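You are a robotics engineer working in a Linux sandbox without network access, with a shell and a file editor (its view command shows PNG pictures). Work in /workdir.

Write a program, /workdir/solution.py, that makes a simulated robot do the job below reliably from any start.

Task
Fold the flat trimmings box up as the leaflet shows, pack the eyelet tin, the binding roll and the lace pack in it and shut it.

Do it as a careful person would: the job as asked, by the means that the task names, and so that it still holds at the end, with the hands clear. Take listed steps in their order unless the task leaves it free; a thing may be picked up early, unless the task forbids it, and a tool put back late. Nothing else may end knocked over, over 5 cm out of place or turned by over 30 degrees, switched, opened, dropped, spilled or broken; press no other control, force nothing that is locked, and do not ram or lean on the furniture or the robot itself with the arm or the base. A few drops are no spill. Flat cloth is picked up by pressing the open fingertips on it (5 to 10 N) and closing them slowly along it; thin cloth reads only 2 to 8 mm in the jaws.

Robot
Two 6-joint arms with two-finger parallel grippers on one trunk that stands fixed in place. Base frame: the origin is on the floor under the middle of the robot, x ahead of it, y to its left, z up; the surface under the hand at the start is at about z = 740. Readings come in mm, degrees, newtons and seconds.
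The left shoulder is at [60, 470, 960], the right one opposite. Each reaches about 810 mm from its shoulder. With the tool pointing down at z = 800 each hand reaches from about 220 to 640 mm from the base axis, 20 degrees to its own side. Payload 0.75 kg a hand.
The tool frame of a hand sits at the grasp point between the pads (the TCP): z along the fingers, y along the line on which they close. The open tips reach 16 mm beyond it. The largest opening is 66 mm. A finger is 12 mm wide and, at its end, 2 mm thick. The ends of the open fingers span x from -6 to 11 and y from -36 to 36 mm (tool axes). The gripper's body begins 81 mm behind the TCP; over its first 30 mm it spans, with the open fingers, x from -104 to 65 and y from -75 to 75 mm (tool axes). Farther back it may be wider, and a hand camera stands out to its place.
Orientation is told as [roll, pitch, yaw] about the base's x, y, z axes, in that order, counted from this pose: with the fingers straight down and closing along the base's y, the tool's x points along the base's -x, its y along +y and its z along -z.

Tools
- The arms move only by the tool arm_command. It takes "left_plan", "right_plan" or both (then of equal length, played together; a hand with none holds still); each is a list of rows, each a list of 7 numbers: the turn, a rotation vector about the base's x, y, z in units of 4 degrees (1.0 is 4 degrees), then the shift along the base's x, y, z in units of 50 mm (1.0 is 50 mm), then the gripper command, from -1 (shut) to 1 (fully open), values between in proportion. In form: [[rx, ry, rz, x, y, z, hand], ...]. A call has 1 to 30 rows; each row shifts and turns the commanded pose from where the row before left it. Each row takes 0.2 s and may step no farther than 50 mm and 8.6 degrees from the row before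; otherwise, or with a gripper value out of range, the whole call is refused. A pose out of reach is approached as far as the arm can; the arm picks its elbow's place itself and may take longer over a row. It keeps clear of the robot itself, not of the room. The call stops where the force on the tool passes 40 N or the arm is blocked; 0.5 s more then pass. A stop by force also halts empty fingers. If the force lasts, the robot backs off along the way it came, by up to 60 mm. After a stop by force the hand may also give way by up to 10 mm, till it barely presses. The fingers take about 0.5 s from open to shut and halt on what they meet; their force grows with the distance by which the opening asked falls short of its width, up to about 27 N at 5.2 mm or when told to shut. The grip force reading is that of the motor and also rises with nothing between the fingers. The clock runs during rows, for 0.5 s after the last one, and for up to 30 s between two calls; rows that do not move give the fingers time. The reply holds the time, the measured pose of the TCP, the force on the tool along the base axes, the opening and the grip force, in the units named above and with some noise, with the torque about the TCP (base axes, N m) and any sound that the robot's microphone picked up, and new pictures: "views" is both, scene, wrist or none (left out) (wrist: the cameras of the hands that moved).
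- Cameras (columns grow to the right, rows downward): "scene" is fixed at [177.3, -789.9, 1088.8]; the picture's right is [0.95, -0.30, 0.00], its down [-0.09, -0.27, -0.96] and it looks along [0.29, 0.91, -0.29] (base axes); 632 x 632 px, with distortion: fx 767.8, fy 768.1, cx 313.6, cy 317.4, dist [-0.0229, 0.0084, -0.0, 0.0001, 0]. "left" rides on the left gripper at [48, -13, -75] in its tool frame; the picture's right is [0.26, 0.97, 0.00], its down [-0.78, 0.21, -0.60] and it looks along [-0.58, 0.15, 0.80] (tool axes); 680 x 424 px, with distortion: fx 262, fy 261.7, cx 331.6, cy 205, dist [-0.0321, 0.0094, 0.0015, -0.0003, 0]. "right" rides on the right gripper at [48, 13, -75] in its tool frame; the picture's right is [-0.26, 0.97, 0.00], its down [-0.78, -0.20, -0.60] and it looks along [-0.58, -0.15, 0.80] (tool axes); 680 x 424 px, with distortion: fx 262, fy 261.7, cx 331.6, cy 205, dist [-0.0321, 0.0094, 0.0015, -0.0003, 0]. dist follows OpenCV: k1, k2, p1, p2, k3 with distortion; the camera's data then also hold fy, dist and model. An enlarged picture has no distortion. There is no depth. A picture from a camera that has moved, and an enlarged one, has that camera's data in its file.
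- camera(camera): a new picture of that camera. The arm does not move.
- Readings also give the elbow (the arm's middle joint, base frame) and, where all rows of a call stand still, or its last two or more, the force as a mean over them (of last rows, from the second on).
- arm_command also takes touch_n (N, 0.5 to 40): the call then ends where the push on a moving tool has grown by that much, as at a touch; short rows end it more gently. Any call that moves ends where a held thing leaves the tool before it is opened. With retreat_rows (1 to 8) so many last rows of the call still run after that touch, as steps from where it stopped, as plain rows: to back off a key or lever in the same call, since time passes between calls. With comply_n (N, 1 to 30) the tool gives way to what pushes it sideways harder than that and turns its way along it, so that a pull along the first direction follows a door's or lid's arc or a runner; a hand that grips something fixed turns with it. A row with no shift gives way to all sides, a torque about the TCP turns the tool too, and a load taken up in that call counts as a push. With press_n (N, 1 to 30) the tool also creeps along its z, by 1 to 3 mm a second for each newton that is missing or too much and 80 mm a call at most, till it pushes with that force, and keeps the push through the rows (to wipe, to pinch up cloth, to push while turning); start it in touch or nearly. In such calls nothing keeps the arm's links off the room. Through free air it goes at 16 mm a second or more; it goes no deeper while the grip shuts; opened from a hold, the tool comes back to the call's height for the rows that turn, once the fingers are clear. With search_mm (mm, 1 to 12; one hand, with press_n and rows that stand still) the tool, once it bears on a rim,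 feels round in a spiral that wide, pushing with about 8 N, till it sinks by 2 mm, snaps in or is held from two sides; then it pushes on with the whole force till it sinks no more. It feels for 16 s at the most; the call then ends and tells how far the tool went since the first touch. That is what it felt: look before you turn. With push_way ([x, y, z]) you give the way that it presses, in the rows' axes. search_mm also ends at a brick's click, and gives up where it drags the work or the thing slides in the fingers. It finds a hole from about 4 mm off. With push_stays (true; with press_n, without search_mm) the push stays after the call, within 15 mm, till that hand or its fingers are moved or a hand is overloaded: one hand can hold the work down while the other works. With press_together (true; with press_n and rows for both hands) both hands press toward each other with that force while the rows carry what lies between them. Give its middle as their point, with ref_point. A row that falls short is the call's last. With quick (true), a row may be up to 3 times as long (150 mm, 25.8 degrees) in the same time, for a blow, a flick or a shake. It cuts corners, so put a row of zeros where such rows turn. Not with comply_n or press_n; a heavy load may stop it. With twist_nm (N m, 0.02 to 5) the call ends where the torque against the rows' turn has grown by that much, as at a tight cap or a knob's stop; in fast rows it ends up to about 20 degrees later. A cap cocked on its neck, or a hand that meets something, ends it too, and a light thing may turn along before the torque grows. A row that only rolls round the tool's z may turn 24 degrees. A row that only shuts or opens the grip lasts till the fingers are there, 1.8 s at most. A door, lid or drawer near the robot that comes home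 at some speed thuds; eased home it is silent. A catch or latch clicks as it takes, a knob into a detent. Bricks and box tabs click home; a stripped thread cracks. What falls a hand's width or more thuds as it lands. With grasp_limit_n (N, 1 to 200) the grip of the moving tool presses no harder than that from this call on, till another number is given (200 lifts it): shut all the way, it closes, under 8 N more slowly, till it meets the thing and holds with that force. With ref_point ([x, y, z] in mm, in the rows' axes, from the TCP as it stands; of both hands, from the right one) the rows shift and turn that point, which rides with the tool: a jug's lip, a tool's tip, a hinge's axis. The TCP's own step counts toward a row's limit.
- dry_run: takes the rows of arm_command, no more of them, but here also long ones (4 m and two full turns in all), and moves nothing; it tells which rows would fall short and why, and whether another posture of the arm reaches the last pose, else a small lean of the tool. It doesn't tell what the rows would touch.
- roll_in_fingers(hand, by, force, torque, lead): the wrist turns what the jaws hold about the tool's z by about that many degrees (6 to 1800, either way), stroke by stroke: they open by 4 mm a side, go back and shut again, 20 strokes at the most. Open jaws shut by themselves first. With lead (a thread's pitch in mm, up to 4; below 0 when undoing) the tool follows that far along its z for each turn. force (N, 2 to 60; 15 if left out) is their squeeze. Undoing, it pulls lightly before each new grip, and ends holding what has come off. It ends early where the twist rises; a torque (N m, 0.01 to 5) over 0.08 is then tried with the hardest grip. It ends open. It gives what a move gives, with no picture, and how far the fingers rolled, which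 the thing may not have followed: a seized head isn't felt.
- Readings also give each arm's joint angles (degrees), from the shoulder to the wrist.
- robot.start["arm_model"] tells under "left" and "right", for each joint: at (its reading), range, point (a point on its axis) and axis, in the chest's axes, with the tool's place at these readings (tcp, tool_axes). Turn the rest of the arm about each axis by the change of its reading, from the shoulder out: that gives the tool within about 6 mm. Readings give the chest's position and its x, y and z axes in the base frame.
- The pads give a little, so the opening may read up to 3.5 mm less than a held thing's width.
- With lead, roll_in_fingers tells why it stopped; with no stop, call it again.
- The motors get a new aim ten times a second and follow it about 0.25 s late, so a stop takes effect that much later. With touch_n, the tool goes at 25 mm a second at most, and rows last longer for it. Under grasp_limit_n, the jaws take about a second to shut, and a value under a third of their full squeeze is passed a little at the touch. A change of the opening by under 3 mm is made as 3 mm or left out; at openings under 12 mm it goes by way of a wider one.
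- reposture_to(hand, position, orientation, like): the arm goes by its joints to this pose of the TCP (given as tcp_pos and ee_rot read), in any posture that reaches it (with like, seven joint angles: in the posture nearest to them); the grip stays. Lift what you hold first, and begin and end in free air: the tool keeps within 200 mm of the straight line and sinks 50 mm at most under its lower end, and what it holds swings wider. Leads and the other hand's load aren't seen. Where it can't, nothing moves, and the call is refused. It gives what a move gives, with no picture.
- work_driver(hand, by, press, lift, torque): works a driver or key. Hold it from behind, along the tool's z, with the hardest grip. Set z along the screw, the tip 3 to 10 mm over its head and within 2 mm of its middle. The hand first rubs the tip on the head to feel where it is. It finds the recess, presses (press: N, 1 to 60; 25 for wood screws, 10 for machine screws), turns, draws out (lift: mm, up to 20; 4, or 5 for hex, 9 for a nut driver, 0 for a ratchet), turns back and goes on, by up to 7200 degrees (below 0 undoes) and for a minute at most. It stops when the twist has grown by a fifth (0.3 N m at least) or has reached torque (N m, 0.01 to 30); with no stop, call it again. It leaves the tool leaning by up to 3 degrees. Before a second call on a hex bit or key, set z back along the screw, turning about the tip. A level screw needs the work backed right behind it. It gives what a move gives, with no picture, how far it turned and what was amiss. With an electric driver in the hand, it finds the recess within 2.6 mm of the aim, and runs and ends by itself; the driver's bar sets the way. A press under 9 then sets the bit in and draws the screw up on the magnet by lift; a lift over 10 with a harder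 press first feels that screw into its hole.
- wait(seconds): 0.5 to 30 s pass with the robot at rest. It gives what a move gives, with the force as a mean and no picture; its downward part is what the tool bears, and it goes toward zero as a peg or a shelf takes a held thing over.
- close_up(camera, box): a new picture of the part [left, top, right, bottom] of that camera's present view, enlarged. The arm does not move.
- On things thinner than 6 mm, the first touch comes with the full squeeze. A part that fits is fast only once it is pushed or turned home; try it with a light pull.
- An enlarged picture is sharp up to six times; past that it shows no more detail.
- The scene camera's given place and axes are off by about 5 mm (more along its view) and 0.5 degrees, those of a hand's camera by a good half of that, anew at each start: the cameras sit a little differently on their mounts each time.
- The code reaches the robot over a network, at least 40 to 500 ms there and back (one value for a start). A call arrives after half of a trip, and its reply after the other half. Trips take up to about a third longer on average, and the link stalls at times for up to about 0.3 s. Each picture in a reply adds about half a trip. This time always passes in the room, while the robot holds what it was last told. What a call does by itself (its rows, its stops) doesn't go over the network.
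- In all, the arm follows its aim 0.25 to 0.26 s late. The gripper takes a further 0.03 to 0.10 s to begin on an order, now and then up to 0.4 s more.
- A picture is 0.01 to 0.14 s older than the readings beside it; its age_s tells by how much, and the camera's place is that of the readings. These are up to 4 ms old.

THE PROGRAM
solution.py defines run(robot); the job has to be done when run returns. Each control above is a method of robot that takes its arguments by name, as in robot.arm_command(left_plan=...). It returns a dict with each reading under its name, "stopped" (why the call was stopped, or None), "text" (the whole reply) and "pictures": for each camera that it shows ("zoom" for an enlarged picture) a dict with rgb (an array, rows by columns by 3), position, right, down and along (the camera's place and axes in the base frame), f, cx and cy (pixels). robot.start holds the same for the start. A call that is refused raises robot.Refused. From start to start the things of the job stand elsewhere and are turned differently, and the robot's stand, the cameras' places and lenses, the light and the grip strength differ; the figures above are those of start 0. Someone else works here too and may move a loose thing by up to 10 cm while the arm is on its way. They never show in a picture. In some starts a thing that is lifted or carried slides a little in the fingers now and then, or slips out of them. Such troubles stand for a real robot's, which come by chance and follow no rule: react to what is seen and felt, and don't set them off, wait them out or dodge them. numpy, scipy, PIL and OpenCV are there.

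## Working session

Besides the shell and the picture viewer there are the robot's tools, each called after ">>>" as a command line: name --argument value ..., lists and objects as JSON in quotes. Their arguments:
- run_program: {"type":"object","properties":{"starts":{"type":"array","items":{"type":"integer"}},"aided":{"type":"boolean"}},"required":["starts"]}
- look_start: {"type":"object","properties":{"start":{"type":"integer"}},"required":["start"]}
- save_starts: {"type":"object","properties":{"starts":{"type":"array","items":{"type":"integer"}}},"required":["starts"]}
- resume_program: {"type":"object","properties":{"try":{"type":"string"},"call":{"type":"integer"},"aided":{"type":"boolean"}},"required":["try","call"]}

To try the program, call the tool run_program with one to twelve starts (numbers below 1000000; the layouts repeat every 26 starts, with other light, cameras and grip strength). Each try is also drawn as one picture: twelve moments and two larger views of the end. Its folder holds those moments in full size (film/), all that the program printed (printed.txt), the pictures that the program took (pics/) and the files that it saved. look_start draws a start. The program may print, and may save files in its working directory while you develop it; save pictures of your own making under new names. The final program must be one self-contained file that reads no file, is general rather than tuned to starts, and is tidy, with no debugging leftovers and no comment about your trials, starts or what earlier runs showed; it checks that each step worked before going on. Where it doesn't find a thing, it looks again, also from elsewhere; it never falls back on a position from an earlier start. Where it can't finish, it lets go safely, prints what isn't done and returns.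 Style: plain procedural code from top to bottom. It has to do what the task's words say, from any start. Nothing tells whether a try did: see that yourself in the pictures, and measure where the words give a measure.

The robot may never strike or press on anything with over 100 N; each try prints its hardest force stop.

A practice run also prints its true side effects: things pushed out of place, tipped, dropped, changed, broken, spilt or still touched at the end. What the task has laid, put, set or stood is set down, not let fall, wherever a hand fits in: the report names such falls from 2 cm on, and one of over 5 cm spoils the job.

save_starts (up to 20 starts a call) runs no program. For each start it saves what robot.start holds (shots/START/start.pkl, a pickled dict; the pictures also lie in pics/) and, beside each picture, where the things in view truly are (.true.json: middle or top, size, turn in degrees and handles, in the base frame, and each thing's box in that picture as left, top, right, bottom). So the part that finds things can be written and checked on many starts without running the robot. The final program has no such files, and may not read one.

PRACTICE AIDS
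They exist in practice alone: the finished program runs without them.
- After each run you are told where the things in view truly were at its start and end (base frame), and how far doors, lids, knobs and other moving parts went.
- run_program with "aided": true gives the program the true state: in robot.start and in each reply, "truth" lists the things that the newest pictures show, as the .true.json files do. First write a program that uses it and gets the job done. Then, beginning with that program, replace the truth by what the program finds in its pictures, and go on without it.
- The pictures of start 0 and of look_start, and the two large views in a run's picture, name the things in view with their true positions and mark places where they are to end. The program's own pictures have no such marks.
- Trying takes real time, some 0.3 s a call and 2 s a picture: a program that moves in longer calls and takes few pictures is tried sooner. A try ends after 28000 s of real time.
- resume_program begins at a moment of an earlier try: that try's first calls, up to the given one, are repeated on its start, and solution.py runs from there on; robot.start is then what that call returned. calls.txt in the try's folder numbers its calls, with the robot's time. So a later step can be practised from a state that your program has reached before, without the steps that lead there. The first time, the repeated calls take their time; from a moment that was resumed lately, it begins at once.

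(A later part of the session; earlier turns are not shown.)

```bash
cd /workdir/dev; cat p6_pack.py p7_run.py
```

```text
# ---------------------------------------------------------------- moving the things

def outline_of(name, place):
    """Spheres (x, y, z, radius) that hold a thing at a place (x, y, turn)."""
    spread = np.linspace(-1, 1, 5) * (PACK_LENGTH - WIDTH[PACK] + 8) / 2 if name == PACK else [0]
    return np.array([(*(place[:2] + s * rz(place[2])[:2, 0]), TABLE + 8, WIDTH[name] / 2 + (name == PACK)) for s in spread])


def others_than(name):
    return np.concatenate([outline_of(other, S.things[other]) for other in S.things if other != name] + [[[0, 0, 0, 0]]])


def is_inside(p):
    u, v, _ = in_box(np.r_[p[:2], TABLE])
    return abs(u) < 88 and abs(v) < 66


def route(place, target):
    """The stops (x, y, lift) on a thing's way: low over the table and round the lid, high only over the box's wall."""
    stops = [(place, 28), (target, 28)]
    if is_inside(target) and not is_inside(place):
        (_, v, _), (u_end, v_end, _) = in_box(np.r_[place[:2], 0]), in_box(np.r_[target[:2], 0])
        detour = [at(u_end, -125)] if v < -100 else [at(185, min(v, 260)), at(185, 130)] * int(v > 130) + [at(148, v_end)]
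        stops = [(place, 28), *[(p, 28) for p in detour], (detour[-1], 54), (target, 54)]
    return np.array([(*p[:2], lift) for p, lift in [(place, CARD * is_inside(place)), *stops, (target, CARD * is_inside(target))]])


def carrying(stops, R, gap, swivel):
    """The hand's poses at these stops; it has done its turn before it crosses the wall."""
    z = 3.5 + corner_rise(R) + abs(R[2, 1]) * gap / 2
    offset = np.r_[R[:2, 2] * (10 - z), TABLE + z]
    lengths = np.cumsum(np.r_[0, norm(np.diff(stops[:, :2], axis=0), axis=1)])
    turns = [rz(swivel * t) for t in np.clip(lengths / (lengths[max(2, len(stops) - 4)] + 1e-6), 0, 1)]
    return [(p + T @ offset, T @ R) for p, T in zip(stops, turns)]


def finely(path, step=50, swivel=30):
    """A path of poses with more poses in between; its turns are about the vertical."""
    poses = path[:1]
    for (a, A), (b, B) in zip(path, path[1:]):
        spin = turn_between(A, B)
        poses += [(a + (b - a) * t, turn(*spin * t) @ A) for t in np.linspace(0, 1, int(max(norm(b - a) / step, norm(spin) / swivel)) + 2)[1:]]
    return poses


def plan_grasp(name, target, closings):
    """The best way to take a thing to a target, where the fingers are to close along one of those azimuths.

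    Returns its score, the hand, its axes and opening at the thing and its turn on the way."""
    place = S.things[name]
    h, stops = "left" if (place[1] + target[1]) > 0 else "right", route(place, target)
    obstacles = np.r_[np.c_[box_points(), np.full(len(box_points()), 2)], others_than(name)]
    obstacles = obstacles[obstacles[:, 2] > TABLE + 6]

    def grasp(along, lean, flip, start, end):
        e, skew = rz(start)[:, 0], abs(cos(start - place[2])) if name == PACK else 0
        gap = min(66, WIDTH[name] + (10 if is_inside(place) else 20) + 25 * skew)
        return grip(e, lean, np.cross(UP, e), along, flip), gap, wrap(end - start)

    def score(*option):
        R, gap, swivel = grasp(*option)
        path = carrying(stops, R, gap, swivel)
        worst = min(room(h, *path[1]), room(h, *path[-2]))
        if worst > -3:
            way_there = finely(path[1:])
            jump = abs(np.diff([joints_for(h, *x)[5] for x in way_there])).max()
            worst = min(worst, 90 - jump, *[room(h, *x) for x in way_there], apart(balls(h, *path[0], gap), obstacles) + 2)
            if worst > -3:
                worst = min(worst, *[apart(balls(h, *x, WIDTH[name] + 7), obstacles) + 6 for x in way_there])
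        return worst

    if name == PACK:
        options = [(along, lean, flip, place[2] + side + skew, end) for along in (0, 10, 20, 30, 38) for lean in (0, 8, -8, 14, -14)
                   for skew in (0, 12, -12, 24, -24) for side in (90, -90) for flip in (1, -1) for end in closings]
        options.sort(key=lambda x: x[0] + 3 * abs(x[1]) + 200 * abs(cos(x[3] - place[2])))
    else:
        options = [(along, 0, flip, end + swivel, end) for along in (0, 10, 20, 30, 38) for swivel in sorted(range(-150, 151, 15), key=abs)
                   for flip in (1, -1) for end in closings]
    option = choose(options, score, 3)
    note("grasp", name, option, score(*option))  #dev
    return score(*option), h, *grasp(*option)


def pick_up(name, target, closings):
    """Takes a thing, after a last look at it from just above; tells the hand and its path to the target."""
    for _ in range(4):
        _, h, R, gap, swivel = plan_grasp(name, target, closings)
        before = S.things[name]
        travel(h, carrying(route(before, target), R, gap, swivel)[0][0] - 75 * R[:, 2], R, 66, height=850)
        found = sight(full_view(h), name, CARD * is_inside(before))
        note("hover", name, before, found, S.truth.get(name, {}).get("centre"))  #dev
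        if found is None:
            find_thing(name)
            continue
        S.things[name] = found
        if norm(found[:2] - before[:2]) < 10 and (name != PACK or abs(sin(found[2] - before[2])) < 0.12):
            break
    else:
        raise Trouble(f"the {name} doesn't stay put")
    (p, _), *path = carrying(route(found, target), R, gap, swivel)
    move(h, (p + 22 * UP, R, gap), step=15)
    settle(h)
    glide(h, p)
    if pose(h)[0][2] > p[2] + 5:
        raise Trouble(f"a finger has come down on the {name}")
    S.held = h
    move(h, fingers(0), STAY, STAY, STAY, grasp_limit_n=16)
    note("took", name, opening(h), pose(h)[0] - p)  #dev
    if abs(opening(h) - WIDTH[name] + 1) > 5:
        raise Trouble(f"the {name} was missed")
    return h, path


def bring(name, target, closings):
    """Carries a thing to a target and sets it down."""
    h, (lifted, *on_the_way, above, (down, R)) = pick_up(name, target, closings)
    move(h, lifted, step=6)
    for poses in (on_the_way, [above]):
        if poses:
            move(h, *poses, step=15)
            settle(h)
    move(h, (down + 12 * UP,), step=6)
    glide(h, down)
    move(h, pushing(-2 * UP), STAY)
    note("set", name, opening(h), pose(h)[0] - down)  #dev
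    if abs(opening(h) - WIDTH[name]) > 8:
        raise Trouble(f"the {name} has slipped out")
    S.held, S.things[name] = None, np.r_[target[:2], azimuth(R[:, 1]) + 90]
    move(h, fingers(WIDTH[name] + 7), STAY, pushing(ZERO), (pose(h)[0] + 60 * UP,), step=8, grasp_limit_n=200)


def work_area(places):
    """Points of the table that the box covers at these places and on the way to them."""
    flat = np.concatenate(list(COVER.values()))
    points, box = [], S.est["box"]
    for place in places:
        if "front wall" in S.fixed or place[1] * S.mirror < -50:
            flat = flat[flat[:, 1] > -90]
        shift = np.r_[place[:2] - box[:2], wrap(place[2] - box[2])]
        points += [flat @ box_axes(box + shift * t).T + [*(box + shift * t)[:2], TABLE] for t in np.linspace(0.15, 1, 4)]
        box = place
    return np.concatenate(points)


def put_aside(name, area):
    """Sets a thing on the nearest free spot of its side of the table, within easy reach."""
    place = S.things[name]
    h, blocked = "left" if place[1] > 0 else "right", np.r_[area, box_points()]

    def cost(spot):
        outline = outline_of(name, spot)
        margin = min(outline[:, 0].min() - S.front, outline[:, 1].min() - S.ends[0], S.ends[1] - outline[:, 1].max()) - outline[0, 3]
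        shortfall = max(0, 52 - apart(outline, blocked), 35 - apart(outline, others_than(name)), 2 * (20 - margin))
        return 30 * shortfall + norm(spot[:2] - place[:2]) + max(0, spot[0] - 480)

    yaws = (0, 45 * SIDE[h], -45 * SIDE[h]) if name == PACK else (0,)
    spots = [np.array([x, y * SIDE[h], yaw]) for x in range(330, 561, 15) for y in range(200, 451, 15) for yaw in yaws]
    spot = min(spots, key=cost)
    note("aside", name, place, spot, cost(spot))  #dev
    bring(name, spot, [spot[2] + 90, spot[2] - 90] if name == PACK else range(-180, 180, 45))
    find_thing(name)


def slot(name):
    """A thing's place in the box: the pack lies along the wall on the right, the tin and the roll beside it."""
    if name == PACK:
        return at(0, -20 if S.mirror > 0 else 30)
    return at(36 if name == TIN else -36, 26 if S.mirror > 0 else -20)


def is_packed(name):
    place = S.things[name]
    askew = name == PACK and abs(rz(place[2])[:, 0] @ way(0, 1)) > 0.3
    return norm(place[:2] - slot(name)[:2]) < 13 and not askew


def pack(name):
    closing = azimuth(way(0, 1) if name == PACK else way(1, 0))
    if plan_grasp(name, slot(name), [closing, closing + 180])[0] < -1 and not is_inside(S.things[name]):
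        put_aside(name, box_points())
    bring(name, slot(name), [closing, closing + 180])
# ---------------------------------------------------------------- the job

def let_go():
    """After trouble: sets down what is held, opens the fingers a little and draws both hands back."""
    for h in sorted(HANDS, key=lambda h: norm(S.goal[h][2])):
        for _ in range(3):
            try:
                p, R = pose(h)
                if S.held == h and opening(h) > 15:
                    move(h, (p, R, None, ZERO), (np.r_[p[:2], TABLE + 4 + CARD * is_inside(p) + corner_rise(R)],), step=5)
                    p = pose(h)[0]
                S.held = None if S.held == h else S.held
                if h not in S.idle:
                    gap = min(66, opening(h) + 10) if opening(h) > 1 else 0
                    move(h, (p, R, None, ZERO), fingers(gap), STAY, (p - 30 * R[:, 2] + 25 * UP,), step=8, grasp_limit_n=200)
                    park(h)
                break
            except Trouble:
                S.held = None


def repeat(what, done, step, look, tries=4):
    """Does a step and looks at the outcome, again and again till it is done."""
    for _ in range(tries):
        if done():
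            return
        try:
            note("==", what)  #dev
            step()
        except Trouble as trouble:
            print(f"{what}: {trouble}")
            note("TROUBLE", trouble)  #dev
            let_go()
        look()
    if not done():
        raise Trouble(f"could not {what}")


def move_box(index, slack=1):
    """Brings the box to one of its stations, having cleared the table for this and the later ones."""
    place = stations()[index]
    if lies_at(place, slack):
        return
    note_things(overview())
    area = work_area(stations()[index:])
    for name in WIDTH:
        repeat(f"put the {name} aside", lambda: apart(outline_of(name, S.things[name]), area) > (35 if index == 0 else 20),
               lambda: put_aside(name, area), see)
    slide = slide_by_wall if angle("far side") > 70 else drag_blank
    repeat("move the box", lambda: lies_at(place), lambda: slide(place), see)


def fold_up(name, least, top, asides, hands, spots):
    """Folds a panel up from the table till it stays at the least angle; the first of the hands bends it over."""
    tops = [top]

    def step():
        if angle(name) < 10:
            start_crease(name, asides[0], hands)
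        else:
            if angle(name) > least - 20:
                tops.append(min(tops[-1] + 8, 170))
            bend_over(name, asides[1], hands[0], spots, tops[-1])

    repeat(f"fold the {name} up", lambda: angle(name) > least, step, lambda: see(*beyond(name)), tries=7)


def fold_sides():
    move_box(0)
    fold_up("near side", 78, 147, (-48, -34), [front_hand()], [(10, 25, 90), (10, 25, 0), (30, 45, 90)])
    fold_up("far side", 78, 147, (25, 17), [lid_hand()], [(-10, -45, 90), (-30, -45, 90)])


def fold_ears():
    def step():
        move_box(0, slack=2)
        fold_ear(s, end)

    for s, end, name in ((NEAR, 1, "near back ear"), (FAR, 1, "far back ear"), (FAR, -1, "far front ear"), (NEAR, -1, "near front ear")):
        repeat(f"fold the {name} in", lambda: angle(name) > 74, step, lambda: see(name))


def lock_front():
    def step():
        fold_ears()
        move_box(0, slack=2)
        if sum(angle(name) for name in FRONT) < 8:
            start_wall_top()
        else:
            roll_front()

    guesses = [dict(zip(FRONT, angles)) for angles in ((0, 0, 0), (0, 14, 0), (10, 30, 0), (30, 45, 0), (50, 55, 10), (51, 55, 55), (89, 88, 92))]
    repeat("lock the front wall", lambda: S.clicks and angle("front wall") > 80,
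           step, lambda: see(guesses=guesses), tries=TRIES)
    S.est = folded(S.est, {"front wall": 89, "wall top": 88, "inner wall": 92, "near front ear": 90, "far front ear": 90})
    S.hidden = {"inner wall", "near front ear", "far front ear"}
    S.fixed = {*FRONT, *S.hidden}


def fold_lid():
    move_box(1)
    lid, front = lid_hand(), front_hand()
    fold_up("near wing", 88, 161, (0, 0), [front, lid], [(30, 200, 0), (30, 200, 90), (50, 210, 90)])
    fold_up("far wing", 88, 161, (15, 15), [lid, front], [(-15, 150, 0), (-15, 150, 90), (-30, 130, 90)])
    fold_up("flap", 50, 113, (20, 20), [lid, front], [(0, 155, 90), (0, 135, 90), (0, 155, 0)])


def lift_lid():
    move_box(2)
    repeat("raise the back wall", lambda: angle("back wall") > 33, raise_back, lambda: see("back wall", "lid"), tries=5)


def pack_things():
    def look(name):
        see()
        if name not in note_things(S.views):
            find_thing(name)

    note_things(overview())
    for _ in range(3):
        for name in WIDTH:
            repeat(f"pack the {name}", lambda: is_packed(name), lambda: pack(name), lambda: look(name), tries=5)
    if not all(is_packed(name) for name in WIDTH):
        raise Trouble("the things don't stay in their places")


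def shut_box():
    def is_tucked():
        return angle("back wall") > 80 and angle("back wall") + angle("lid") > 160

    def is_flush():
        flush, ajar = [overlap(S.views, folded(S.est, {"lid": total - angle("back wall")})) for total in (180, 172)]
        note("flush", flush - ajar)  #dev
        return flush > ajar

    def step():
        if is_tucked():
            press_lid()
        else:
            shut_lid()

    guesses = [{"back wall": back, "lid": lid, "flap": flap} for back, lid, flap in
               ((42, 0, 60), (48, 15, 60), (50, 35, 65), (55, 50, 70), (70, 65, 70), (86, 82, 90), (87, 93, 87))]
    repeat("shut the lid", lambda: is_tucked() and is_flush(), step, lambda: see("back wall", "lid", guesses=guesses), tries=5)


def find_everything():
    for camera in CAMERAS:
        learn_camera(camera, S.robot.start["pictures"][camera])
    for h in HANDS:
        command_joints(h, read_joints(h))
    views = find_blank()
    S.front, *S.ends = find_table(views)
    note_things(views)
    note("table", S.front, S.ends, S.things)  #dev
    for name in WIDTH:
        if name not in S.things:
            find_thing(name)


def run(robot):
    vars(S).update(robot=robot, reply=robot.start, clicks=0, mirror=1, held=None, lens={}, things={}, fixed=set(), hidden=set(), lost=set(),
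                   idle=set(HANDS), command={}, goal={}, bias={}, gap=dict.fromkeys(HANDS, 66))
    S.est = {"box": np.array([440.0, -57, 0]), **{name: np.zeros(1) for name in FOLDS},
             **{h + " joints": np.zeros(6) for h in HANDS}, **{camera + " camera": np.zeros(6) for camera in CAMERAS}}
    steps = [("finding the blank and the things", find_everything), ("the sides", fold_sides), ("the ears", fold_ears),
             ("the front wall", lock_front), ("the lid's flaps", fold_lid), ("the back wall", lift_lid),
             ("packing", pack_things), ("shutting", shut_box)]
    first = begin(robot)  #dev
    for index, (_, step) in enumerate(steps):
        if not first <= index <= LAST: continue  #dev
        S.stage = index  #dev
        try:
            step()
        except Trouble as trouble:
            let_go()
            print(f"Stopped: {trouble}. Not done: {', '.join(what for what, _ in steps[index:])}.")
            note("GAVE UP", trouble)  #dev
            return
    print("The box is folded, packed and shut.")
```

```bash
cd /workdir/dev; cat p4_look.py p9_dev.py steps.py allsteps.py fake.py
```

```text
# ---------------------------------------------------------------- the table and the things

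PACK, TIN, ROLL = "lace pack", "eyelet tin", "binding roll"
THING_HEIGHT = 17
WIDTH = {PACK: 28, TIN: 51, ROLL: 50}
PACK_LENGTH = 90
COLOURED_AREA = {PACK: 2400, TIN: 1650, ROLL: 1900}


def find_table(views):
    """The x of the table's front edge and the y of its right and left ends."""
    x, y = np.arange(140, 640, 2.0), np.arange(-680, 680, 2.0)
    maps = np.array([table_map(view, np.where(view.light < 0.25, np.nan, view.light), x, y, outside=np.nan) for view in views])

    def sharpest(maps, places, low, high):
        steps = np.ma.masked_invalid(maps[..., 4:] - maps[..., :-4])
        rise = abs(np.ma.median(np.ma.median(steps, axis=0), axis=0).filled(0))
        return places[2:-2][np.argmax(ndimage.uniform_filter1d(rise, 3) * (places[2:-2] > low) * (places[2:-2] < high))]

    front = sharpest(maps[:, abs(y) < 330], x, 170, 400)
    top = maps[:, :, x > front].transpose(0, 2, 1)
    return front, sharpest(top, y, -660, -260), sharpest(top, y, 260, 660)


def coloured(view, name):
    if name == PACK:
        return (view.warmth > 0.7) & (view.green > 0.26)
    if name == ROLL:
        return (view.warmth > 0.35) & (view.green < -0.16)
    return (view.warmth < -0.3) & (view.light > 0.3)


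def sight(view, name, base=0, least=0.75):
    """Where a thing that stands at this height over the table shows in a view: x, y and the turn of its long axis."""
    cell = 1.5
    x, y = np.arange(S.front, 800, cell), np.arange(*S.ends, cell)
    layer, footprint = coloured(view, name).astype(np.float32), True
    for z in [THING_HEIGHT] if name == TIN else [0, THING_HEIGHT]:
        patch = cv2.morphologyEx((table_map(view, layer, x, y, TABLE + base + z) > 0.5).astype(np.uint8), cv2.MORPH_CLOSE, disc(7))
        outlines = cv2.findContours(patch, cv2.RETR_EXTERNAL, cv2.CHAIN_APPROX_SIMPLE)[0]
        if not outlines:
            return None
        footprint = footprint & cv2.fillConvexPoly(0 * patch, cv2.convexHull(max(outlines, key=cv2.contourArea)), 1)
    points = np.argwhere(footprint)[:, ::-1] * cell + [x[0], y[0]]
    S.ratio = len(points) * cell**2 / COLOURED_AREA[name]  #dev
    if not least < len(points) * cell**2 / COLOURED_AREA[name] < 1.35:
        return None
    return np.r_[points.mean(0), azimuth(np.linalg.eigh(np.cov(points.T))[1][:, 1])]


def locate(views, name, **options):
    """The sighting of a thing that agrees best with the others, or None."""
    sightings = [found for view in views if (found := sight(view, name, **options)) is not None]
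    return min(sightings, key=lambda a: sum(norm(a[:2] - b[:2]) for b in sightings), default=None)


# ---------------------------------------------------------------- looking

CAMERAS = (*HANDS, "scene")
SURVEYS = [(105, 35, 400, 0), (150, 20, 360, 70), (80, 25, 400, 30)]  # azimuth, zenith angle, distance, spin
CALIBRATION_VIEWS = [(40, 200, 180, 12, 400, 90), (0, 0, 170, 10, 340, 0), (0, 40, 180, 25, 300, -90), (0, 0, 90, 20, 300, 140),
                     (-20, 60, -120, 30, 280, 90), (0, 0, 200, 35, 330, 90), (0, 0, 70, 45, 300, 60), (0, 0, 70, 45, 300, -60)]


def aimed(h, target, az, zenith, distance, spin):
    """Tip and tool axes with which the hand's camera, so far from the target, sees it just past the fingers."""
    e = rz(az * SIDE[h])[:, 0]
    R = grip(e, zenith, rz(-90 * SIDE[h]) @ -e) @ rz(spin * SIDE[h]) @ ry(14)
    return target + distance * swing(e, 90 - zenith) + R @ (TIP - [48, -13 * SIDE[h], -75]), R


def park(h, survey=0):
    """Takes the hand up to where its camera overlooks the box."""
    points = box_points()
    target = np.clip((points.min(0) + points.max(0)) / 2, [380, -60, TABLE], [480, 60, TABLE + 40])
    p, R = aimed(h, target + [0, 25 * SIDE[h], 0], *SURVEYS[survey])
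    if h not in S.idle or norm(p - S.goal[h][0]) > 40 or norm(turn_between(R, S.goal[h][1])) > 5:
        travel(h, p, R, 66, height=930)
    S.idle.add(h)


def overview(survey=0):
    for h in HANDS:
        park(h, survey)
    return [full_view(camera) for camera in CAMERAS]


def find_blank():
    """Finds the blank, and from many views of it how far the joints and cameras are off their readings."""
    for survey in range(len(SURVEYS)):
        views = overview(survey)
        S.est["box"] = search_blank(views)
        S.mirror = 1 if abs(S.est["box"][2]) < 90 else -1
        for h in HANDS:
            for x, y, *view in CALIBRATION_VIEWS:
                p, R = aimed(h, np.array([440 + x, (60 + y) * SIDE[h] + at(0, 57)[1] / 2, TABLE]), *view)
                if room(h, p, R, 66) > -3:
                    travel(h, p, R, 66, height=860)
                    views.append(full_view(h))
            park(h)
        corners = {h: find_tip_corners(h, views) for h in HANDS}
        S.est = refine(views, S.est, CALIBRATION, (50, 40, 30, 20, 12, 7, 4, 3, 3),
                       lambda est: np.ravel([own_picture(h, est, TIP_CORNERS) - corners[h] for h in HANDS]) / 0.7)
        for h in HANDS:
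            S.goal[h] = [*pose(h), ZERO]
        report("blank", views)  #dev
        if agreement(views, S.est)[0] > 0.72:
            return views
    raise Trouble("the blank was not found")


def fit_views(views, folds, guesses=()):
    """Takes over the fit to these views if it is a good one."""
    def doubtful(est):
        return [name for name in FOLDS if name not in S.fixed and (found := agreement(views, est, [name]))[0] < 0.25 and found[1] > 25]

    est = fit_box(views, S.est, folds, guesses)
    if doubts := doubtful(est):
        note("doubts", doubts)  #dev
        est = max(est, fit_box(views, est, doubts), key=lambda trial: agreement(views, trial)[0])
    if good := agreement(views, est)[0] > 0.55:
        S.est = est
    report("see" if good else "BAD", views, est)  #dev
    return good


def see(*folds, guesses=()):
    """Looks at the box, also from elsewhere if need be, and brings its estimate up to date; the named folds have moved."""
    for h in HANDS:
        park(h)
    S.views = [close_view(camera, box_points(), 40) for camera in CAMERAS]
    if fit_views(S.views, folds, guesses):
        return
    for survey in (1, 2, 0):
        S.views = overview(survey)
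        if fit_views(S.views, folds, guesses):
            return
    raise Trouble("the box can't be made out")


def note_things(views):
    """Takes over the places of those things that the views show, and tells which they are."""
    seen = {name: found for name in WIDTH if (found := locate(views, name)) is not None}
    S.things.update(seen)
    return seen


def find_thing(name):
    """Looks for a thing from all sides of the box and then over both ends of the table."""
    for survey in range(len(SURVEYS)):
        if name in note_things(overview(survey)):
            return
    for x, y in ((420, 300), (540, 240), (340, 380)):
        for h in HANDS:
            travel(h, *aimed(h, np.array([x, y * SIDE[h], TABLE]), 170, 20, 340, 0), 66, height=930)
            if name in note_things([full_view(h)]):
                return
    raise Trouble(f"the {name} was not found")
# ---------------------------------------------------------------- development only
np.set_printoptions(precision=1, suppress=True, linewidth=250)
S.calls = 0; S.truth = {}; S.verbose = 0; S.keep = 0; S.stage = 0; LAST = 9; RESUME = None; VERBOSE = 0; DRAGS = 0; TRIES = 8; STAGE = None; KEEP = 0
def plain(x):
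    if isinstance(x, (float, np.floating)): return round(float(x), 1)
    if isinstance(x, np.ndarray): return str(x.round(1)) if x.ndim < 2 else 'R'
    if isinstance(x, (list, tuple)): return '(' + ' '.join(str(plain(y)) for y in x) + ')'
    if isinstance(x, dict): return ' '.join(f'{k}:{plain(v)}' for k, v in x.items())
    return x
def note(*a): print(' '.join(' '.join(str(plain(x)) for x in (S.calls, *a)).replace('[ ', '[').split()), file=open('log.txt', 'a'))
CAP = 2400
S.peak = {h: (0, 0) for h in HANDS}; S.foreseen = {}
def foresee(h, q, lag, force):
    lev, sag, play = statics(h, q); fore = rz(q[0]) @ ry(q[1] + q[2] - 90)
    axes = np.array([UP, rz(q[0])[:, 1], rz(q[0])[:, 1], fore[:, 0], (fore @ rx(q[3]))[:, 1], forward(h, q)[1][:, 2]])
    S.foreseen[h] = F = np.linalg.lstsq(np.c_[lev, axes], lag * play * SERVO, rcond=0.01)[0][:3] + force
    S.peak[h] = max(S.peak[h], (norm(F), q[2]))
def took(reply):
    for h in HANDS:
        if h in S.foreseen and h + '_wrist_force' in reply:
            print(S.calls, h, *np.round(reply[h + '_wrist_force']), *np.round(-S.foreseen.pop(h)), round(S.peak[h][0]), round(read_joints(h)[2]), file=open('force.txt', 'a'))
            S.peak[h] = (0, 0)
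    if reply.get('time_s', 0) > CAP: note('CAP'); raise RuntimeError('cap')
    if 'truth' in reply and reply.get('pictures'):
        for t in reply['truth']: S.truth[t['name']] = dict(t, call=S.calls)
def save(force=False):
    if S.keep or force:
        state = {k: v for k, v in vars(S).items() if k not in ('robot', 'views')}
        state['reply'] = {k: v for k, v in S.reply.items() if k != 'pictures'}
        state['lens'] = {c: SimpleNamespace(**{**vars(l), 'picture': {**l.picture, 'rgb': np.zeros((*l.picture['rgb'].shape[:2], 0))}}) for c, l in S.lens.items()}
        pickle.dump(state, open('state%d.pkl' % S.calls, 'wb'))
def begin(robot):
    took(robot.start); S.verbose = VERBOSE
    if RESUME:
        vars(S).update(pickle.load(open(RESUME, 'rb'))); S.verbose = VERBOSE
        if 'left_tcp_pos' in robot.start: S.reply = robot.start
    S.keep = KEEP
    return S.stage if STAGE is None else STAGE
def true_name(name):
    for s, which in WHICH.items():
        if name.startswith(which): return 'flat trimmings box ' + ('left ' if s * S.mirror < 0 else 'right ') + name[len(which):].replace('wing', 'lid wing')
    return 'flat trimmings box ' + name.replace('flap', 'lid flap')
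def true_est():
    b = S.truth['flat trimmings box']; e = {'box': np.array([*b['centre'][:2], b['yaw']])}
    for n in FOLDS: e[n] = np.array([S.truth.get(true_name(n), {}).get('now', 0.0)])
    return e
def short(n): return ''.join(w[0] for w in n.split()) if n not in ('flap', 'far wing', 'near wing') else {'flap': 'fl', 'far wing': 'fwg', 'near wing': 'nwg'}[n]
def report(tag, views, est=None):
    est = est or S.est; t = true_est() if S.truth else None
    d = est['box'] - t['box'] if t else ZERO; d = np.r_[d[:2], wrap(d[2])]
    note(tag, 'agree %.2f' % agreement(views, est)[0], est['box'], d if t else '', ' '.join(
        '%s=%.0f' % (short(n), est[n][0]) + ('/%.0f' % t[n][0] if t and true_name(n) in S.truth and S.calls - S.truth[true_name(n)]['call'] < 4 and abs(t[n][0] - est[n][0]) > 3.5 else '')
        for n in FOLDS if n not in S.fixed and (abs(est[n][0] - getattr(S, 'shown', {}).get(n, 0)) > 3.5 or t and true_name(n) in S.truth and S.calls - S.truth[true_name(n)]['call'] < 4 and abs(t[n][0] - est[n][0]) > 3.5)))
    S.shown = {n: est[n][0] for n in FOLDS}
    if tag == 'blank': note({k: est[k] for k in CALIBRATION if k != 'box'})
    pickle.dump(([(v.camera, v.picture) for v in views], est, S.truth), open('views%d.pkl' % S.calls, 'wb')) if tag != 'blank' else None
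    save(True)
def trace(h, *a):
    level = VERBOSE.get(S.stage, 0) if isinstance(VERBOSE, dict) else VERBOSE
    if level:
        level = level if S.truth else 1
        if level > 1: call('camera', camera='scene'); save()
        p, R = pose(h); g = opening(h); e = true_est() if level > 1 else None
        names = {3: FRONT, 7: ('back wall', 'lid', 'flap', 'near wing', 'far wing')}.get(S.stage) or [n for n in FOLDS if e and n in PANELS and true_name(n) in S.truth and abs(e[n][0] - angle(n)) > 3.5]
        r0 = lambda x: np.round(x).astype(int)
        note(h[0], *[r0(x) if isinstance(x, np.ndarray) else x for x in a], r0(in_box(p + R[:, 1] * g / 2)), r0(in_box(p - R[:, 1] * g / 2)) if g > 1 else '', 'err', r0(in_box(p) - in_box(S.goal[h][0])), 'g', g,
             ' '.join('%s=%.0f' % (short(n), e[n][0]) for n in names) if e else '', r0(e['box']) if e else '')
import sys
sys.argv=[sys.argv[0],'[]','q']
exec(open('fake.py').read())
def note(*a):
    if a[0] in ('hold_for','ear','lift','TROUBLE'): S.said.append(' '.join(str(plain(x)) for x in a[1:4 if a[0]=='lift' else 9]))
_choose=choose
def choose(options,score,enough=4):
    o=_choose(options,score,enough); S.scores.append(round(float(score(*o)),1)); return o
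def setup(box,angles={},mirror=1,fixed=()):
    vars(S).update(clicks=0, mirror=mirror, held=None, things={}, fixed=set(fixed), hidden=set(), lost=set(), idle=set(HANDS), command={}, goal={}, bias={}, gap=dict.fromkeys(HANDS, 66), calls=0, rows=0, pics=0, front=260)
    S.est = {"box": np.array(box,float), **{name: np.array([angles.get(name,0.0)]) for name in FOLDS}, **{h + " joints": np.zeros(6) for h in HANDS}}
    S.said=[]; S.scores=[]; S.reply={h+'_gripper_force':0 for h in HANDS}
    for h in HANDS:
        S.goal[h]=[home(h),DOWNWARD,ZERO]; S.bias[h]=np.zeros(6); S.command[h]=read_joints(h)
    overview(); S.peak = {h: (0, 0) for h in HANDS}
def trial(tag,box,angles,f,**k):
    setup(box,angles,**k)
    try: f(); overview()
    except Trouble as t: S.said.append('!!'+str(t))
    print(tag,box,S.said,S.scores,' '.join('%s %.0fN q3=%.0f'%(h[0],*S.peak[h]) for h in HANDS).replace("'",''))
W={'near side':84,'far side':84}
EARS={'near back ear':88,'far back ear':88,'near front ear':88,'far front ear':88}
FR={**W,**EARS,'front wall':89,'wall top':88,'inner wall':92}
exec(open('steps.py').read())
b=[426,-30,30]
trial('ns lift',b,{},lambda:start_crease('near side',-48,['right']))
trial('ns bend',b,{'near side':14},lambda:bend_over('near side',-34,'right',[(10, 25, 90), (10, 25, 0), (30, 45, 90)],147))
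trial('fs lift',b,{'near side':84},lambda:start_crease('far side',25,['left']))
trial('fs bend',b,{'near side':84,'far side':14},lambda:bend_over('far side',17,'left',[(-10, -45, 90), (-30, -45, 90)],147))
for s,e in ((NEAR,1),(FAR,1),(FAR,-1),(NEAR,-1)): trial('ear %d %d'%(s,e),b,{**W,**{n:-10 for n in EARS}},lambda:fold_ear(s,e))
trial('wt',b,{**W,**EARS},start_wall_top)
trial('roll',b,{**W,**EARS,'wall top':13},roll_front)
for b in ([489,-82,30],[526,-82,30]):
    trial('nw lift',b,FR,lambda:start_crease('near wing',0,['right','left']))
    trial('nw bend',b,{**FR,'near wing':14},lambda:bend_over('near wing',0,'right',[(30, 200, 0), (30, 200, 90), (50, 210, 90)],161))
    trial('fw lift',b,FR,lambda:start_crease('far wing',15,['left','right']))
    trial('fw bend',b,{**FR,'far wing':14},lambda:bend_over('far wing',15,'left',[(-15, 150, 0), (-15, 150, 90), (-30, 130, 90)],161))
    trial('fl lift',b,FR,lambda:start_crease('flap',20,['left','right']))
    trial('fl bend',b,{**FR,'flap':14},lambda:bend_over('flap',20,'left',[(0, 155, 90), (0, 135, 90), (0, 155, 0)],113))
    trial('slide',b,FR,lambda:slide_by_wall(station(420,-25)),fixed=FRONT)
b=[420,-25,30]; L={**FR,'near wing':95,'far wing':95,'flap':60}
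trial('raise',b,L,raise_back); trial('raise2',b,{**L,'back wall':20},raise_back); trial('shut',b,{**L,'back wall':40},shut_lid)
import sys, json, glob, inspect
exec(''.join(open(f).read()+'\n' for f in ('p1_core.py','p2_box.py','p3_vision.py','p4_look.py','p5_fold.py','p6_pack.py','p7_run.py','p9_dev.py')))
QUIET=len(sys.argv)>2 and sys.argv[2]=='q'
def note(*a):
    if not QUIET: print(S.calls,*[plain(x) for x in a])
    elif a[0] in SHOW: print('|',S.what,*[plain(x) for x in a],end=' ')
    if a[0]=='==': S.what=''.join(w[0] for w in a[1].split())
SHOW=('choose','travel','TROUBLE','GAVE UP')+tuple(sys.argv[3].split(',')) if len(sys.argv)>3 else ('choose','travel','TROUBLE','GAVE UP')
if len(sys.argv)>4: exec(sys.argv[4])
def save(force=False): pass
def report(*a): pass
def call(name,**k):
    S.calls+=1; S.rows+=len(k.get('left_plan',k.get('right_plan',[])))
    if name=='arm_command' and 'seat_tabs' in stack(): S.clicks=1
    return {'stopped':None}
def stack():
    f=sys._getframe(); n=[]
    while f: n.append(f.f_code.co_name); f=f.f_back
    return n
def read_joints(h): return joints_for(h,*S.goal[h][:2])
def opening(h):
    n=stack()
    if S.gap[h]>0: return S.gap[h]
    if 'lift_edge' in n: return 45
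    if 'pick_up' in n or 'bring' in n:
        f=sys._getframe()
        while 'name' not in f.f_locals: f=f.f_back
        return WIDTH[f.f_locals['name']]-1
    return 3
def overview(survey=0):
    for h in HANDS: park(h,survey)
    S.pics+=3; return []
def see(*a,**k): overview(); S.views=[]
def note_things(v): return S.things
def full_view(c): S.pics+=1
def close_view(*a): S.pics+=1
def overlap(v,e): return e['lid'][0]
def fit_views(*a): return True
def sight(v,name,*a): return S.things[name]
def find_everything():
    T={x['name']:x for f in glob.glob(f'../shots/{I}/pics/*.true.json') for x in json.load(open(f))['things']}
    for h in HANDS:
        S.goal[h]=[home(h),DOWNWARD,ZERO]; S.bias[h]=np.zeros(6); S.command[h]=read_joints(h)
    overview()
    b=T['flat trimmings box']; S.est['box']=np.array([*b['centre'][:2],b['yaw']]); S.mirror=1 if abs(b['yaw'])<90 else -1
    S.front=TABLES.get(I,(260,0))[0]; S.ends=[TABLES.get(I,(260,20))[1]+s*430 for s in (-1,1)]
    S.things={n:np.array([*T[n]['centre'][:2],T[n]['yaw']]) for n in WIDTH if n in T}
    print(I,S.mirror,end=' '); overview()
TABLES={2:(214,-46),3:(268,0),8:(314,100),11:(264,-4),14:(316,-50),15:(314,-47)}
for I in eval(sys.argv[1]):
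    S.calls=S.rows=S.pics=0; S.stage=0; RP={h+'_gripper_force':0 for h in HANDS}; S.what=''; t=time.time()
    run(SimpleNamespace(start=RP))
    if not QUIET: print('calls',S.calls,'rows',S.rows,'pics',S.pics,'cpu',round(time.time()-t))
```

```bash
cd /workdir/dev; cat p3_vision.py; cat st.py
```

```text
# ---------------------------------------------------------------- pictures

def picture_axes(picture):
    return np.array([picture["right"], picture["down"], picture["along"]], float)


def tints(rgb):
    """Brightness, warmth (red against blue) and greenness; the last two don't change with shading."""
    image = cv2.GaussianBlur(rgb.astype(np.float32), (0, 0), 0.6) + 4
    red, green, blue = np.log(image).transpose(2, 0, 1)
    return image.mean(2), red - blue, green - (red + blue) / 2


def learn_camera(camera, picture):
    """Notes a camera's lens, its mount and its colour cast, which the pale table shows."""
    light, warmth, green = tints(picture["rgb"])
    bright = light > 0.7 * np.percentile(light, 95)
    pale = bright & (abs(warmth - np.percentile(warmth[bright], 20)) < 0.06)
    lens = SimpleNamespace(picture=picture, light=np.median(light[pale]), warmth=np.median(warmth[pale]), green=np.median(green[pale]))
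    if camera in HANDS:
        tcp, R = forward(camera, read_joints(camera))
        lens.offset, lens.axes = (picture["position"] - tcp) @ R, picture_axes(picture) @ R
    S.lens[camera] = lens


def camera_pose(view, est):
    error = est[view.camera + " camera"]
    if view.camera == "scene":
        return view.picture["position"] + error[:3], picture_axes(view.picture) @ turn(*error[3:])
    tcp, R = forward(view.camera, view.joints + est[view.camera + " joints"])
    lens = S.lens[view.camera]
    return tcp + R @ (lens.offset + error[:3]), lens.axes @ turn(*error[3:]) @ R.T


def project(picture, eye, axes, points):
    q = (points - eye) @ axes.T
    x, y = q[..., 0] / np.maximum(q[..., 2], 1), q[..., 1] / np.maximum(q[..., 2], 1)
    if picture.get("dist") is not None:
        k1, k2, p1, p2 = picture["dist"][:4]
        r = np.minimum(x * x + y * y, 4)
        k = 1 + k1 * r + k2 * r * r
        x, y = x * k + 2 * p1 * x * y + p2 * (r + 2 * x * x), y * k + p1 * (r + 2 * y * y) + 2 * p2 * x * y
    return np.stack([picture["f"] * x + picture["cx"], picture.get("fy", picture["f"]) * y + picture["cy"]], -1)


def sample(image, xy, outside=0):
    xy = np.clip(xy, -9, 9999).astype(np.float32)
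    return cv2.remap(image, xy[..., 0], xy[..., 1], cv2.INTER_LINEAR, borderValue=outside)


def disc(size):
    return cv2.getStructuringElement(cv2.MORPH_ELLIPSE, (int(size) // 2 * 2 + 1,) * 2)


def study(camera, picture):
    """A picture with its maps: card, dark cut edges, and what hides the card (the robot and the things)."""
    lens = S.lens[camera]
    view = SimpleNamespace(camera=camera, picture=picture)
    if camera in HANDS:
        R = picture_axes(picture).T @ lens.axes
        view.joints = inverse(camera, picture["position"] - R @ lens.offset, R)
    view.scale = picture["f"] / norm(picture["position"] - at(0, 0))
    light, warmth, green = tints(picture["rgb"])
    view.light, view.warmth, view.green = light / lens.light, warmth - lens.warmth, green - lens.green
    foreign = (view.green > 0.24) | (view.green < -0.06) | (view.warmth < -0.25)
    dark = (view.light < 0.45) & (cv2.blur(view.warmth, (3, 3)) < 0.22)
    blocked = cv2.morphologyEx((dark | foreign).astype(np.uint8), cv2.MORPH_OPEN, disc(max(4, 4 * view.scale)))
    view.blocked = cv2.dilate(blocked, disc(5)).astype(np.float32)
    view.card = np.clip((view.warmth - 0.05) / 0.3, 0, 1) * (1 - view.blocked)
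    ridges = cv2.morphologyEx(np.log(light), cv2.MORPH_BLACKHAT, disc(max(5, 6 * view.scale)))
    view.cuts = np.clip(cv2.GaussianBlur(ridges, (0, 0), max(0.5, 0.8 * view.scale)) / 0.4, 0, None) * (1 - view.blocked)
    view.vote = cv2.resize(2 * view.card - 1 + view.blocked, None, fx=0.5, fy=0.5, interpolation=cv2.INTER_AREA)
    return view


def full_view(camera):
    return study(camera, call("camera", camera=camera)["pictures"][camera])


def close_view(camera, points, margin=25):
    """An enlarged picture of the part of a camera's view that holds the points."""
    lens = S.lens[camera].picture
    eye, axes = camera_pose(SimpleNamespace(camera=camera, picture=lens, joints=camera in HANDS and read_joints(camera)), S.est)
    xy = project(lens, eye, axes, points)
    pad, size = margin * lens["f"] / norm(points.mean(0) - eye), np.array(lens["rgb"].shape[1::-1])
    low, high = np.clip(xy.min(0) - pad, 0, size - 60), np.clip(xy.max(0) + pad, 60, size)
    return study(camera, call("close_up", camera=camera, box=[int(x) for x in (*low, *high)])["pictures"]["zoom"])


# ---------------------------------------------------------------- fitting the box to pictures

def outward_normals(outline):
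    along = np.roll(outline, -1, 0) - outline
    return along[:, ::-1] * [1, -1] / norm(along, axis=1)[:, None]


def rim_samples():
    """Points along the panels' edges, with their panel, their outward normal and whether they lie on a hinge."""
    rows = []
    for index, (name, panel) in enumerate(PANELS.items()):
        for a, b, n in zip(panel.outline, np.roll(panel.outline, -1, 0), outward_normals(panel.outline)):
            count = int(norm(b - a) / 4)
            for p in a + (b - a) * (np.arange(count)[:, None] + 0.5) / max(count, 1):
                joined = [other for other, x in PANELS.items()
                          if cv2.pointPolygonTest(x.outline.astype(np.float32), tuple(p + 0.6 * n), False) > 0]
                on_tab = name == "inner wall" and p[1] < -159 and 29 < abs(p[0]) < 71
                if joined in ([], [panel.parent]) and not on_tab:
                    rows.append((*p, CARD / 2, *n, 0, index, bool(joined)))
    rows = np.array(rows)
    return SimpleNamespace(point=rows[:, :3], normal=rows[:, 3:6], panel=rows[:, 6].astype(int), hinge=rows[:, 7] > 0)


RIM = rim_samples()
BOUNDS = [(n := outward_normals(panel.outline), (n * panel.outline).sum(1)) for panel in PANELS.values()]


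def stacked(est):
    return [np.array(x) for x in zip(*frames(est).values())]


def first_card(placed, eye, points):
    """The part of the way from the eye to each point at which its ray first meets a panel."""
    nearest = np.full(len(points), np.inf)
    for R, t, (normals, limits) in zip(*placed, BOUNDS):
        start, rays = (eye - t) @ R, (points - eye) @ R
        part = (CARD / 2 - start[2]) / (rays[:, 2] + 1e-9)
        inside = ((start[:2] + part[:, None] * rays[:, :2]) @ normals.T < limits).all(1) & (part > 0)
        nearest = np.where(inside, np.minimum(nearest, part), nearest)
    return nearest


def expected_edges(view, est, names=PANELS):
    """The cut edges and the stretches of outline that a view should show."""
    placed, (eye, axes) = stacked(est), camera_pose(view, est)
    chosen = np.flatnonzero(np.array([name in names and name not in S.hidden for name in PANELS])[RIM.panel])
    R, hinge = placed[0][RIM.panel[chosen]], RIM.hinge[chosen]
    p = np.einsum("nij,nj->ni", R, RIM.point[chosen]) + placed[1][RIM.panel[chosen]]
    normal, face, distance = np.einsum("nij,nj->ni", R, RIM.normal[chosen]), R[:, :, 2], norm(p - eye, axis=1)
    ray, tangent = (p - eye) / distance[:, None], np.cross(normal, face)
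    across = np.cross(ray, tangent)
    slant = norm(across, axis=1)
    across /= slant[:, None] + 1e-9
    half = CARD / 2 * np.where(hinge, 1, abs((face * across).sum(1)))[:, None]
    cover = first_card(placed, eye, np.r_[p, p + (half + 2) * across, p - (half + 2) * across]).reshape(3, -1)
    shown = (cover[0] > 1 - 4 / distance) & (slant > 0.4) & ((p - eye) @ axes[2] > 0.45 * distance)
    facing = np.where(hinge, 0, -(ray * normal).sum(1))
    outline = shown & (facing < 0.35)
    kinds = ((0, shown & (facing >= 0.35)), (1, outline & np.isinf(cover[1])), (-1, outline & np.isinf(cover[2])))
    i = np.concatenate([np.flatnonzero(mask) for _, mask in kinds])
    side = np.concatenate([np.full(mask.sum(), s) for s, mask in kinds])[:, None]
    offset, out = side * half[i] * across[i], np.where(side < 0, -1, 1) * across[i]
    xy, beside, ahead = project(view.picture, eye, axes, p[i] + offset + np.array([0 * out, out, tangent[i]]))
    seen = (sample(view.blocked, xy[None], 1)[0] < 0.01) if len(i) else np.zeros(0, bool)
    return SimpleNamespace(sample=chosen[i][seen], cut=side[seen, 0] == 0, offset=offset[seen], xy=xy[seen],
                           across=(beside - xy)[seen], along=(ahead - xy)[seen])


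def responses(view, edges, offsets):
    """How much each edge shows at these distances from where it is expected."""
    line = edges.xy[:, None] + offsets[:, None] * edges.across[:, None]
    step = edges.across[:, None] * max(1.2 / view.scale, offsets[1] - offsets[0])
    total = 0
    for shift in (-2, 0, 2):
        xy = line + shift * edges.along[:, None]
        drop = (sample(view.card, xy - step) - sample(view.card, xy + step)) * (sample(view.blocked, xy + step, 1) < 0.01)
        total = total + np.where(edges.cut[:, None], sample(view.cuts, xy), drop) / 3
    return total


def match_edges(view, est, reach, names=PANELS):
    """Pairs the expected edges with the strongest ones found within reach of them."""
    edges = expected_edges(view, est, names)
    if not len(edges.xy):
        return None
    offsets = np.linspace(-reach - 1, reach + 1, 61)
    strength = responses(view, edges, offsets)
    peak = offsets[(np.minimum(strength, 1 + strength / 10) * np.exp(-0.5 * (offsets / reach) ** 2)).argmax(1)]
    near = strength * (abs(offsets - peak[:, None]) < max(2, 2 / view.scale, reach / 12))
    weight = np.maximum(near - near.max(1, keepdims=True) / 2, 0) + 1e-9
    edges.miss = weight @ offsets / weight.sum(1)
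    edges.found = near.max(1) > 0.33
    edges.target = edges.xy + edges.miss[:, None] * edges.across
    square = edges.along[:, ::-1] * [1, -1]
    edges.gauge = square / (square * edges.across).sum(1)[:, None]
    return edges


def misses(views, matches, est):
    R, t = stacked(est)
    points = np.einsum("nij,nj->ni", R[RIM.panel], RIM.point) + t[RIM.panel]
    return np.concatenate([((project(view.picture, *camera_pose(view, est), points[e.sample] + e.offset) - e.target) * e.gauge).sum(1)[e.found]
                           for view, e in zip(views, matches) if e] + [np.zeros(0)])


def refine(views, est, spread, reaches, more=lambda est: np.zeros(0)):
    """Moves the estimates named in spread, which tells how far each may be off, till the edges fit and more is small."""
    prior = np.concatenate([est[key] for key in spread])
    sigma = np.concatenate([np.broadcast_to(s, est[key].shape) for key, s in spread.items()]).astype(float)
    cuts = np.cumsum([len(est[key]) for key in spread])[:-1]

    def unpack(x):
        return {**est, **dict(zip(spread, np.split(x, cuts)))}

    def residuals(x):
        return np.r_[more(unpack(x)), misses(views, matches, unpack(x))]

    x, sure = prior.copy(), len(more(est))
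    for reach in reaches:
        matches = [match_edges(view, unpack(x), reach) for view in views]
        miss = residuals(x)
        slopes = np.array([(residuals(x + d) - miss) / 0.05 for d in 0.05 * np.eye(len(x))]).T
        width, step = max(0.7, reach / 5), np.zeros(len(x))
        for _ in range(6):
            weight = 1 / (1 + ((miss + slopes @ step) / width) ** 2) / (3 * width) ** 2
            weight[:sure] = 1
            step = -np.linalg.solve(slopes.T * weight @ slopes + np.diag(sigma**-2), slopes.T @ (weight * miss) + (x - prior) / sigma**2)
        x = x + step
    return unpack(x)


def agreement(views, est, names=PANELS):
    """The share of the named panels' expected edges that show where they should, and how many are expected."""
    good = [e.found & (abs(e.miss) < 1.8) for view in views if (e := match_edges(view, est, 3, names))]
    good = np.concatenate(good + [np.zeros(0)])
    return good.sum() / (len(good) + 3), len(good)


def overlap(views, est):
    """The area of card, less that of anything else, under the box as estimated."""
    placed, total = frames(est), 0
    corners = [np.c_[np.tile(panel.outline, (2, 1)), np.repeat([0, CARD], len(panel.outline))] @ placed[name][0].T + placed[name][1]
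               for name, panel in PANELS.items()]
    for view in views:
        mask = np.zeros(view.vote.shape, np.uint8)
        xy = np.clip(project(view.picture, *camera_pose(view, est), np.concatenate(corners)), -3000, 3000)
        for polygon in np.split(((xy - 0.5) * 8).astype(np.int32), np.cumsum([len(c) for c in corners])[:-1]):
            cv2.fillConvexPoly(mask, cv2.convexHull(polygon), 1, shift=4)
        total += view.vote[mask > 0].sum() * (2 / view.scale) ** 2
    return total


def beyond(name):
    """A panel and all that hang on it."""
    return [name] + [x for child in FOLDS if PANELS[child].parent == name for x in beyond(child)]


def likeliest(views, trials, name):
    """That one of the trial estimates whose named panel, with all that hang on it, the pictures show best."""
    def likeness(trial):
        total = overlap(views, trial) / 25
        for view in views:
            edges = expected_edges(view, trial, beyond(name))
            if len(edges.xy):
                total += (np.minimum(responses(view, edges, np.array([-1.0, 0, 1])).max(1), 0.8) - 0.3).sum()
        return total

    return max(trials, key=likeness)


def folded(est, angles):
    return {**est, **{name: np.array([float(a)]) for name, a in angles.items()}}


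def slide_box(views, est, steps=(32, 16, 8, 4)):
    """Shifts and turns the estimated box onto the card in the pictures."""
    best = overlap(views, est)
    for step in steps:
        for _ in range(8):
            trials = [{**est, "box": est["box"] + step * np.array(d)}
                      for d in ((1, 0, 0), (-1, 0, 0), (0, 1, 0), (0, -1, 0), (0, 0, 0.35), (0, 0, -0.35))]
            scores = [overlap(views, trial) for trial in trials]
            if max(scores) <= best:
                break
            best, est = max(scores), trials[int(np.argmax(scores))]
    return est


def table_map(view, layer, x, y, z=TABLE, outside=0):
    """A layer of a view as it lies on a level grid."""
    grid = np.stack(np.broadcast_arrays(x[None, :], y[:, None], z), -1)
    eye, axes = camera_pose(view, S.est)
    return np.where((grid - eye) @ axes[2] > 0.45 * norm(grid - eye, axis=2),
                    sample(layer, project(view.picture, eye, axes, grid), outside), outside).astype(np.float32)


def search_blank(views):
    """Where on the table the flat blank matches the card in the pictures best."""
    cell, size = 6, 50
    x, y = np.arange(-150, 950, cell), np.arange(-700, 700, cell)
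    votes = sum(table_map(view, 2 * view.card - 1 + view.blocked, x, y) * (3 if view.camera == "scene" else 1) for view in views)
    best = (-np.inf,)
    for yaw in range(-180, 180, 4):
        stamp = np.zeros((2 * size + 1,) * 2, np.float32)
        for panel in PANELS.values():
            cv2.fillConvexPoly(stamp, np.round(panel.outline @ rz(yaw)[:2, :2].T / cell + size).astype(np.int32), 1)
        _, score, _, (i, j) = cv2.minMaxLoc(cv2.matchTemplate(votes, stamp / stamp.sum(), cv2.TM_CCORR))
        best = max(best, (score, x[i + size], y[j + size], yaw))
    return np.array(best[1:], float)


TIP_CORNERS = np.array([(8.3, 33.5, 16), (8.3, -33.5, 16)])


def own_picture(h, est, points):
    """Where points of a hand show in its own camera."""
    lens, error = S.lens[h], est[h + " camera"]
    return project(lens.picture, lens.offset + error[:3], lens.axes @ turn(*error[3:]), points)


def find_tip_corners(h, views):
    """The pixels of the open fingertips' corners, which stay dark in all of a hand's pictures."""
    light = np.percentile([view.light for view in views if view.camera == h], 75, axis=0).astype(np.float32)
    dark = (np.argwhere(cv2.resize(light, None, fx=4, fy=4, interpolation=cv2.INTER_CUBIC) < 0.4)[:, ::-1] - 1.5) / 4
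    corners = []
    for corner in TIP_CORNERS:
        here, past = own_picture(h, S.est, np.array([corner, corner + [1, -np.sign(corner[1]), 0]]))
        near = dark[norm(dark - here, axis=1) < 35]
        corners.append(near[(near @ (past - here)).argmax()])
    return np.array(corners)


CALIBRATION = {**{h + " joints": 3 for h in HANDS}, **{h + " camera": [3, 3, 3, 0.35, 0.35, 0.35] for h in HANDS},
               "scene camera": [6, 6, 6, 0.5, 0.5, 0.5], "box": 50}


def fit_box(views, est, folds, guesses=()):
    """Fits the box's place and its free folds; the named folds may stand at any angle, or as in one of the guesses."""
    if guesses:
        est = likeliest(views, [est] + [folded(est, guess) for guess in guesses], "floor")
    for rough in (True, False):
        for name in folds:
            angles = range(-48 if "ear" in name else 0, 115, 8 if rough else 4)
            est = likeliest(views, [est] + [folded(est, {name: a}) for a in angles], name)
        if rough:
            est = slide_box(views, est)
        spread = {name: 8 if name in folds else 4 for name in FOLDS if name not in S.fixed}
        est = refine(views, est, {"box": [10, 10, 4], **spread}, (10, 6, 4) if rough else (4, 3, 3))
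    return est
import sys
exec(''.join(open(f).read()+'\n' for f in ('p1_core.py','p2_box.py','p3_vision.py','p4_look.py','p5_fold.py','p6_pack.py','p7_run.py','p9_dev.py')))
from PIL import Image
def note(*a): print(*[plain(x) for x in a])
def load(run,n):
    S.hidden=set()
    vars(S).update(pickle.load(open(f'/workdir/runs/{run}/state{n}.pkl','rb')))
def load_views(run,n):
    load(run,n); v,est,S.truth=pickle.load(open(f'/workdir/runs/{run}/views{n}.pkl','rb')); return [study(c,p) for c,p in v]
def parts(h,p,R,gap=0,other=None):
    q,mine=joints_for(h,p,R),balls(h,p,R,gap); x,_,z=(mine[8:,:3]-mine[8:,3:]).T
    return np.array([65-q[1],q[4]-17,120-q[4],166-abs(q[5]),166-abs(q[3]),z.min()-TABLE-20,np.maximum(x-TRUNK[0],z-TRUNK[1]).min(),99 if other is None else (apart(mine,other)-8)/2])
def draw(view,est):
    im=cv2.resize(view.picture['rgb'],None,fx=2,fy=2,interpolation=cv2.INTER_CUBIC); e=match_edges(view,est,3)
    if e:
        for xy,c,f,m in zip(e.xy,e.cut,e.found,e.miss): cv2.circle(im,tuple(int(v*16+4) for v in xy),12,(255,0,0) if not f or abs(m)>1.8 else (0,255,255) if c else (0,255,0),-1,cv2.LINE_AA,3)
    return im
def show(ims,cols,w,out='/tmp/m.png'):
    ims=[cv2.resize(m,(w,int(m.shape[0]*w/m.shape[1])),interpolation=cv2.INTER_AREA) for m in ims]; rows=[ims[i:i+cols] for i in range(0,len(ims),cols)]
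    W=np.zeros((sum(max(m.shape[0] for m in r) for r in rows),w*cols,3),np.uint8); y=0
    for r in rows:
        for i,m in enumerate(r): W[y:y+m.shape[0],i*w:i*w+w]=m
        y+=max(m.shape[0] for m in r)
    Image.fromarray(W).save(out)
```

```bash
cd /workdir/dev; ls ../runs | tail -8; for d in ../runs/09*; do echo $d; ls $d | head -20; done; cat ../runs/09*/force.txt | awk '$9>22' | head -70
```

```text
089_start14
089_start2
089_start3
089_start8
090_start14
091_start14
092_start14
093_start2
../runs/090_start14
calls.txt
film
film.png
log.txt
pics
printed.txt
solution.py
z180_table.png
z183_m2.png
z186_level.png
z189_closed.png
z192_shut.png
z195_t0.png
z198_t4.png
z201_t8.png
z204_t12.png
z207_t16.png
z210_up.png
../runs/091_start14
calls.txt
film
film.png
log.txt
pics
printed.txt
solution.py
../runs/092_start14
calls.txt
film
film.png
log.txt
pics
printed.txt
solution.py
../runs/093_start2
calls.txt
film
film.png
log.txt
pics
printed.txt
solution.py
z214_-17.png
z216_-3.png
z218_11.png
z220_25.png
z222_39.png
z224_53.png
z226_53.png
z228_67.png
z230_81.png
z232_95.png
z234_109.png
z236_123.png
z238_137.pngcat: '../runs/09*/force.txt': No such file or directory
```

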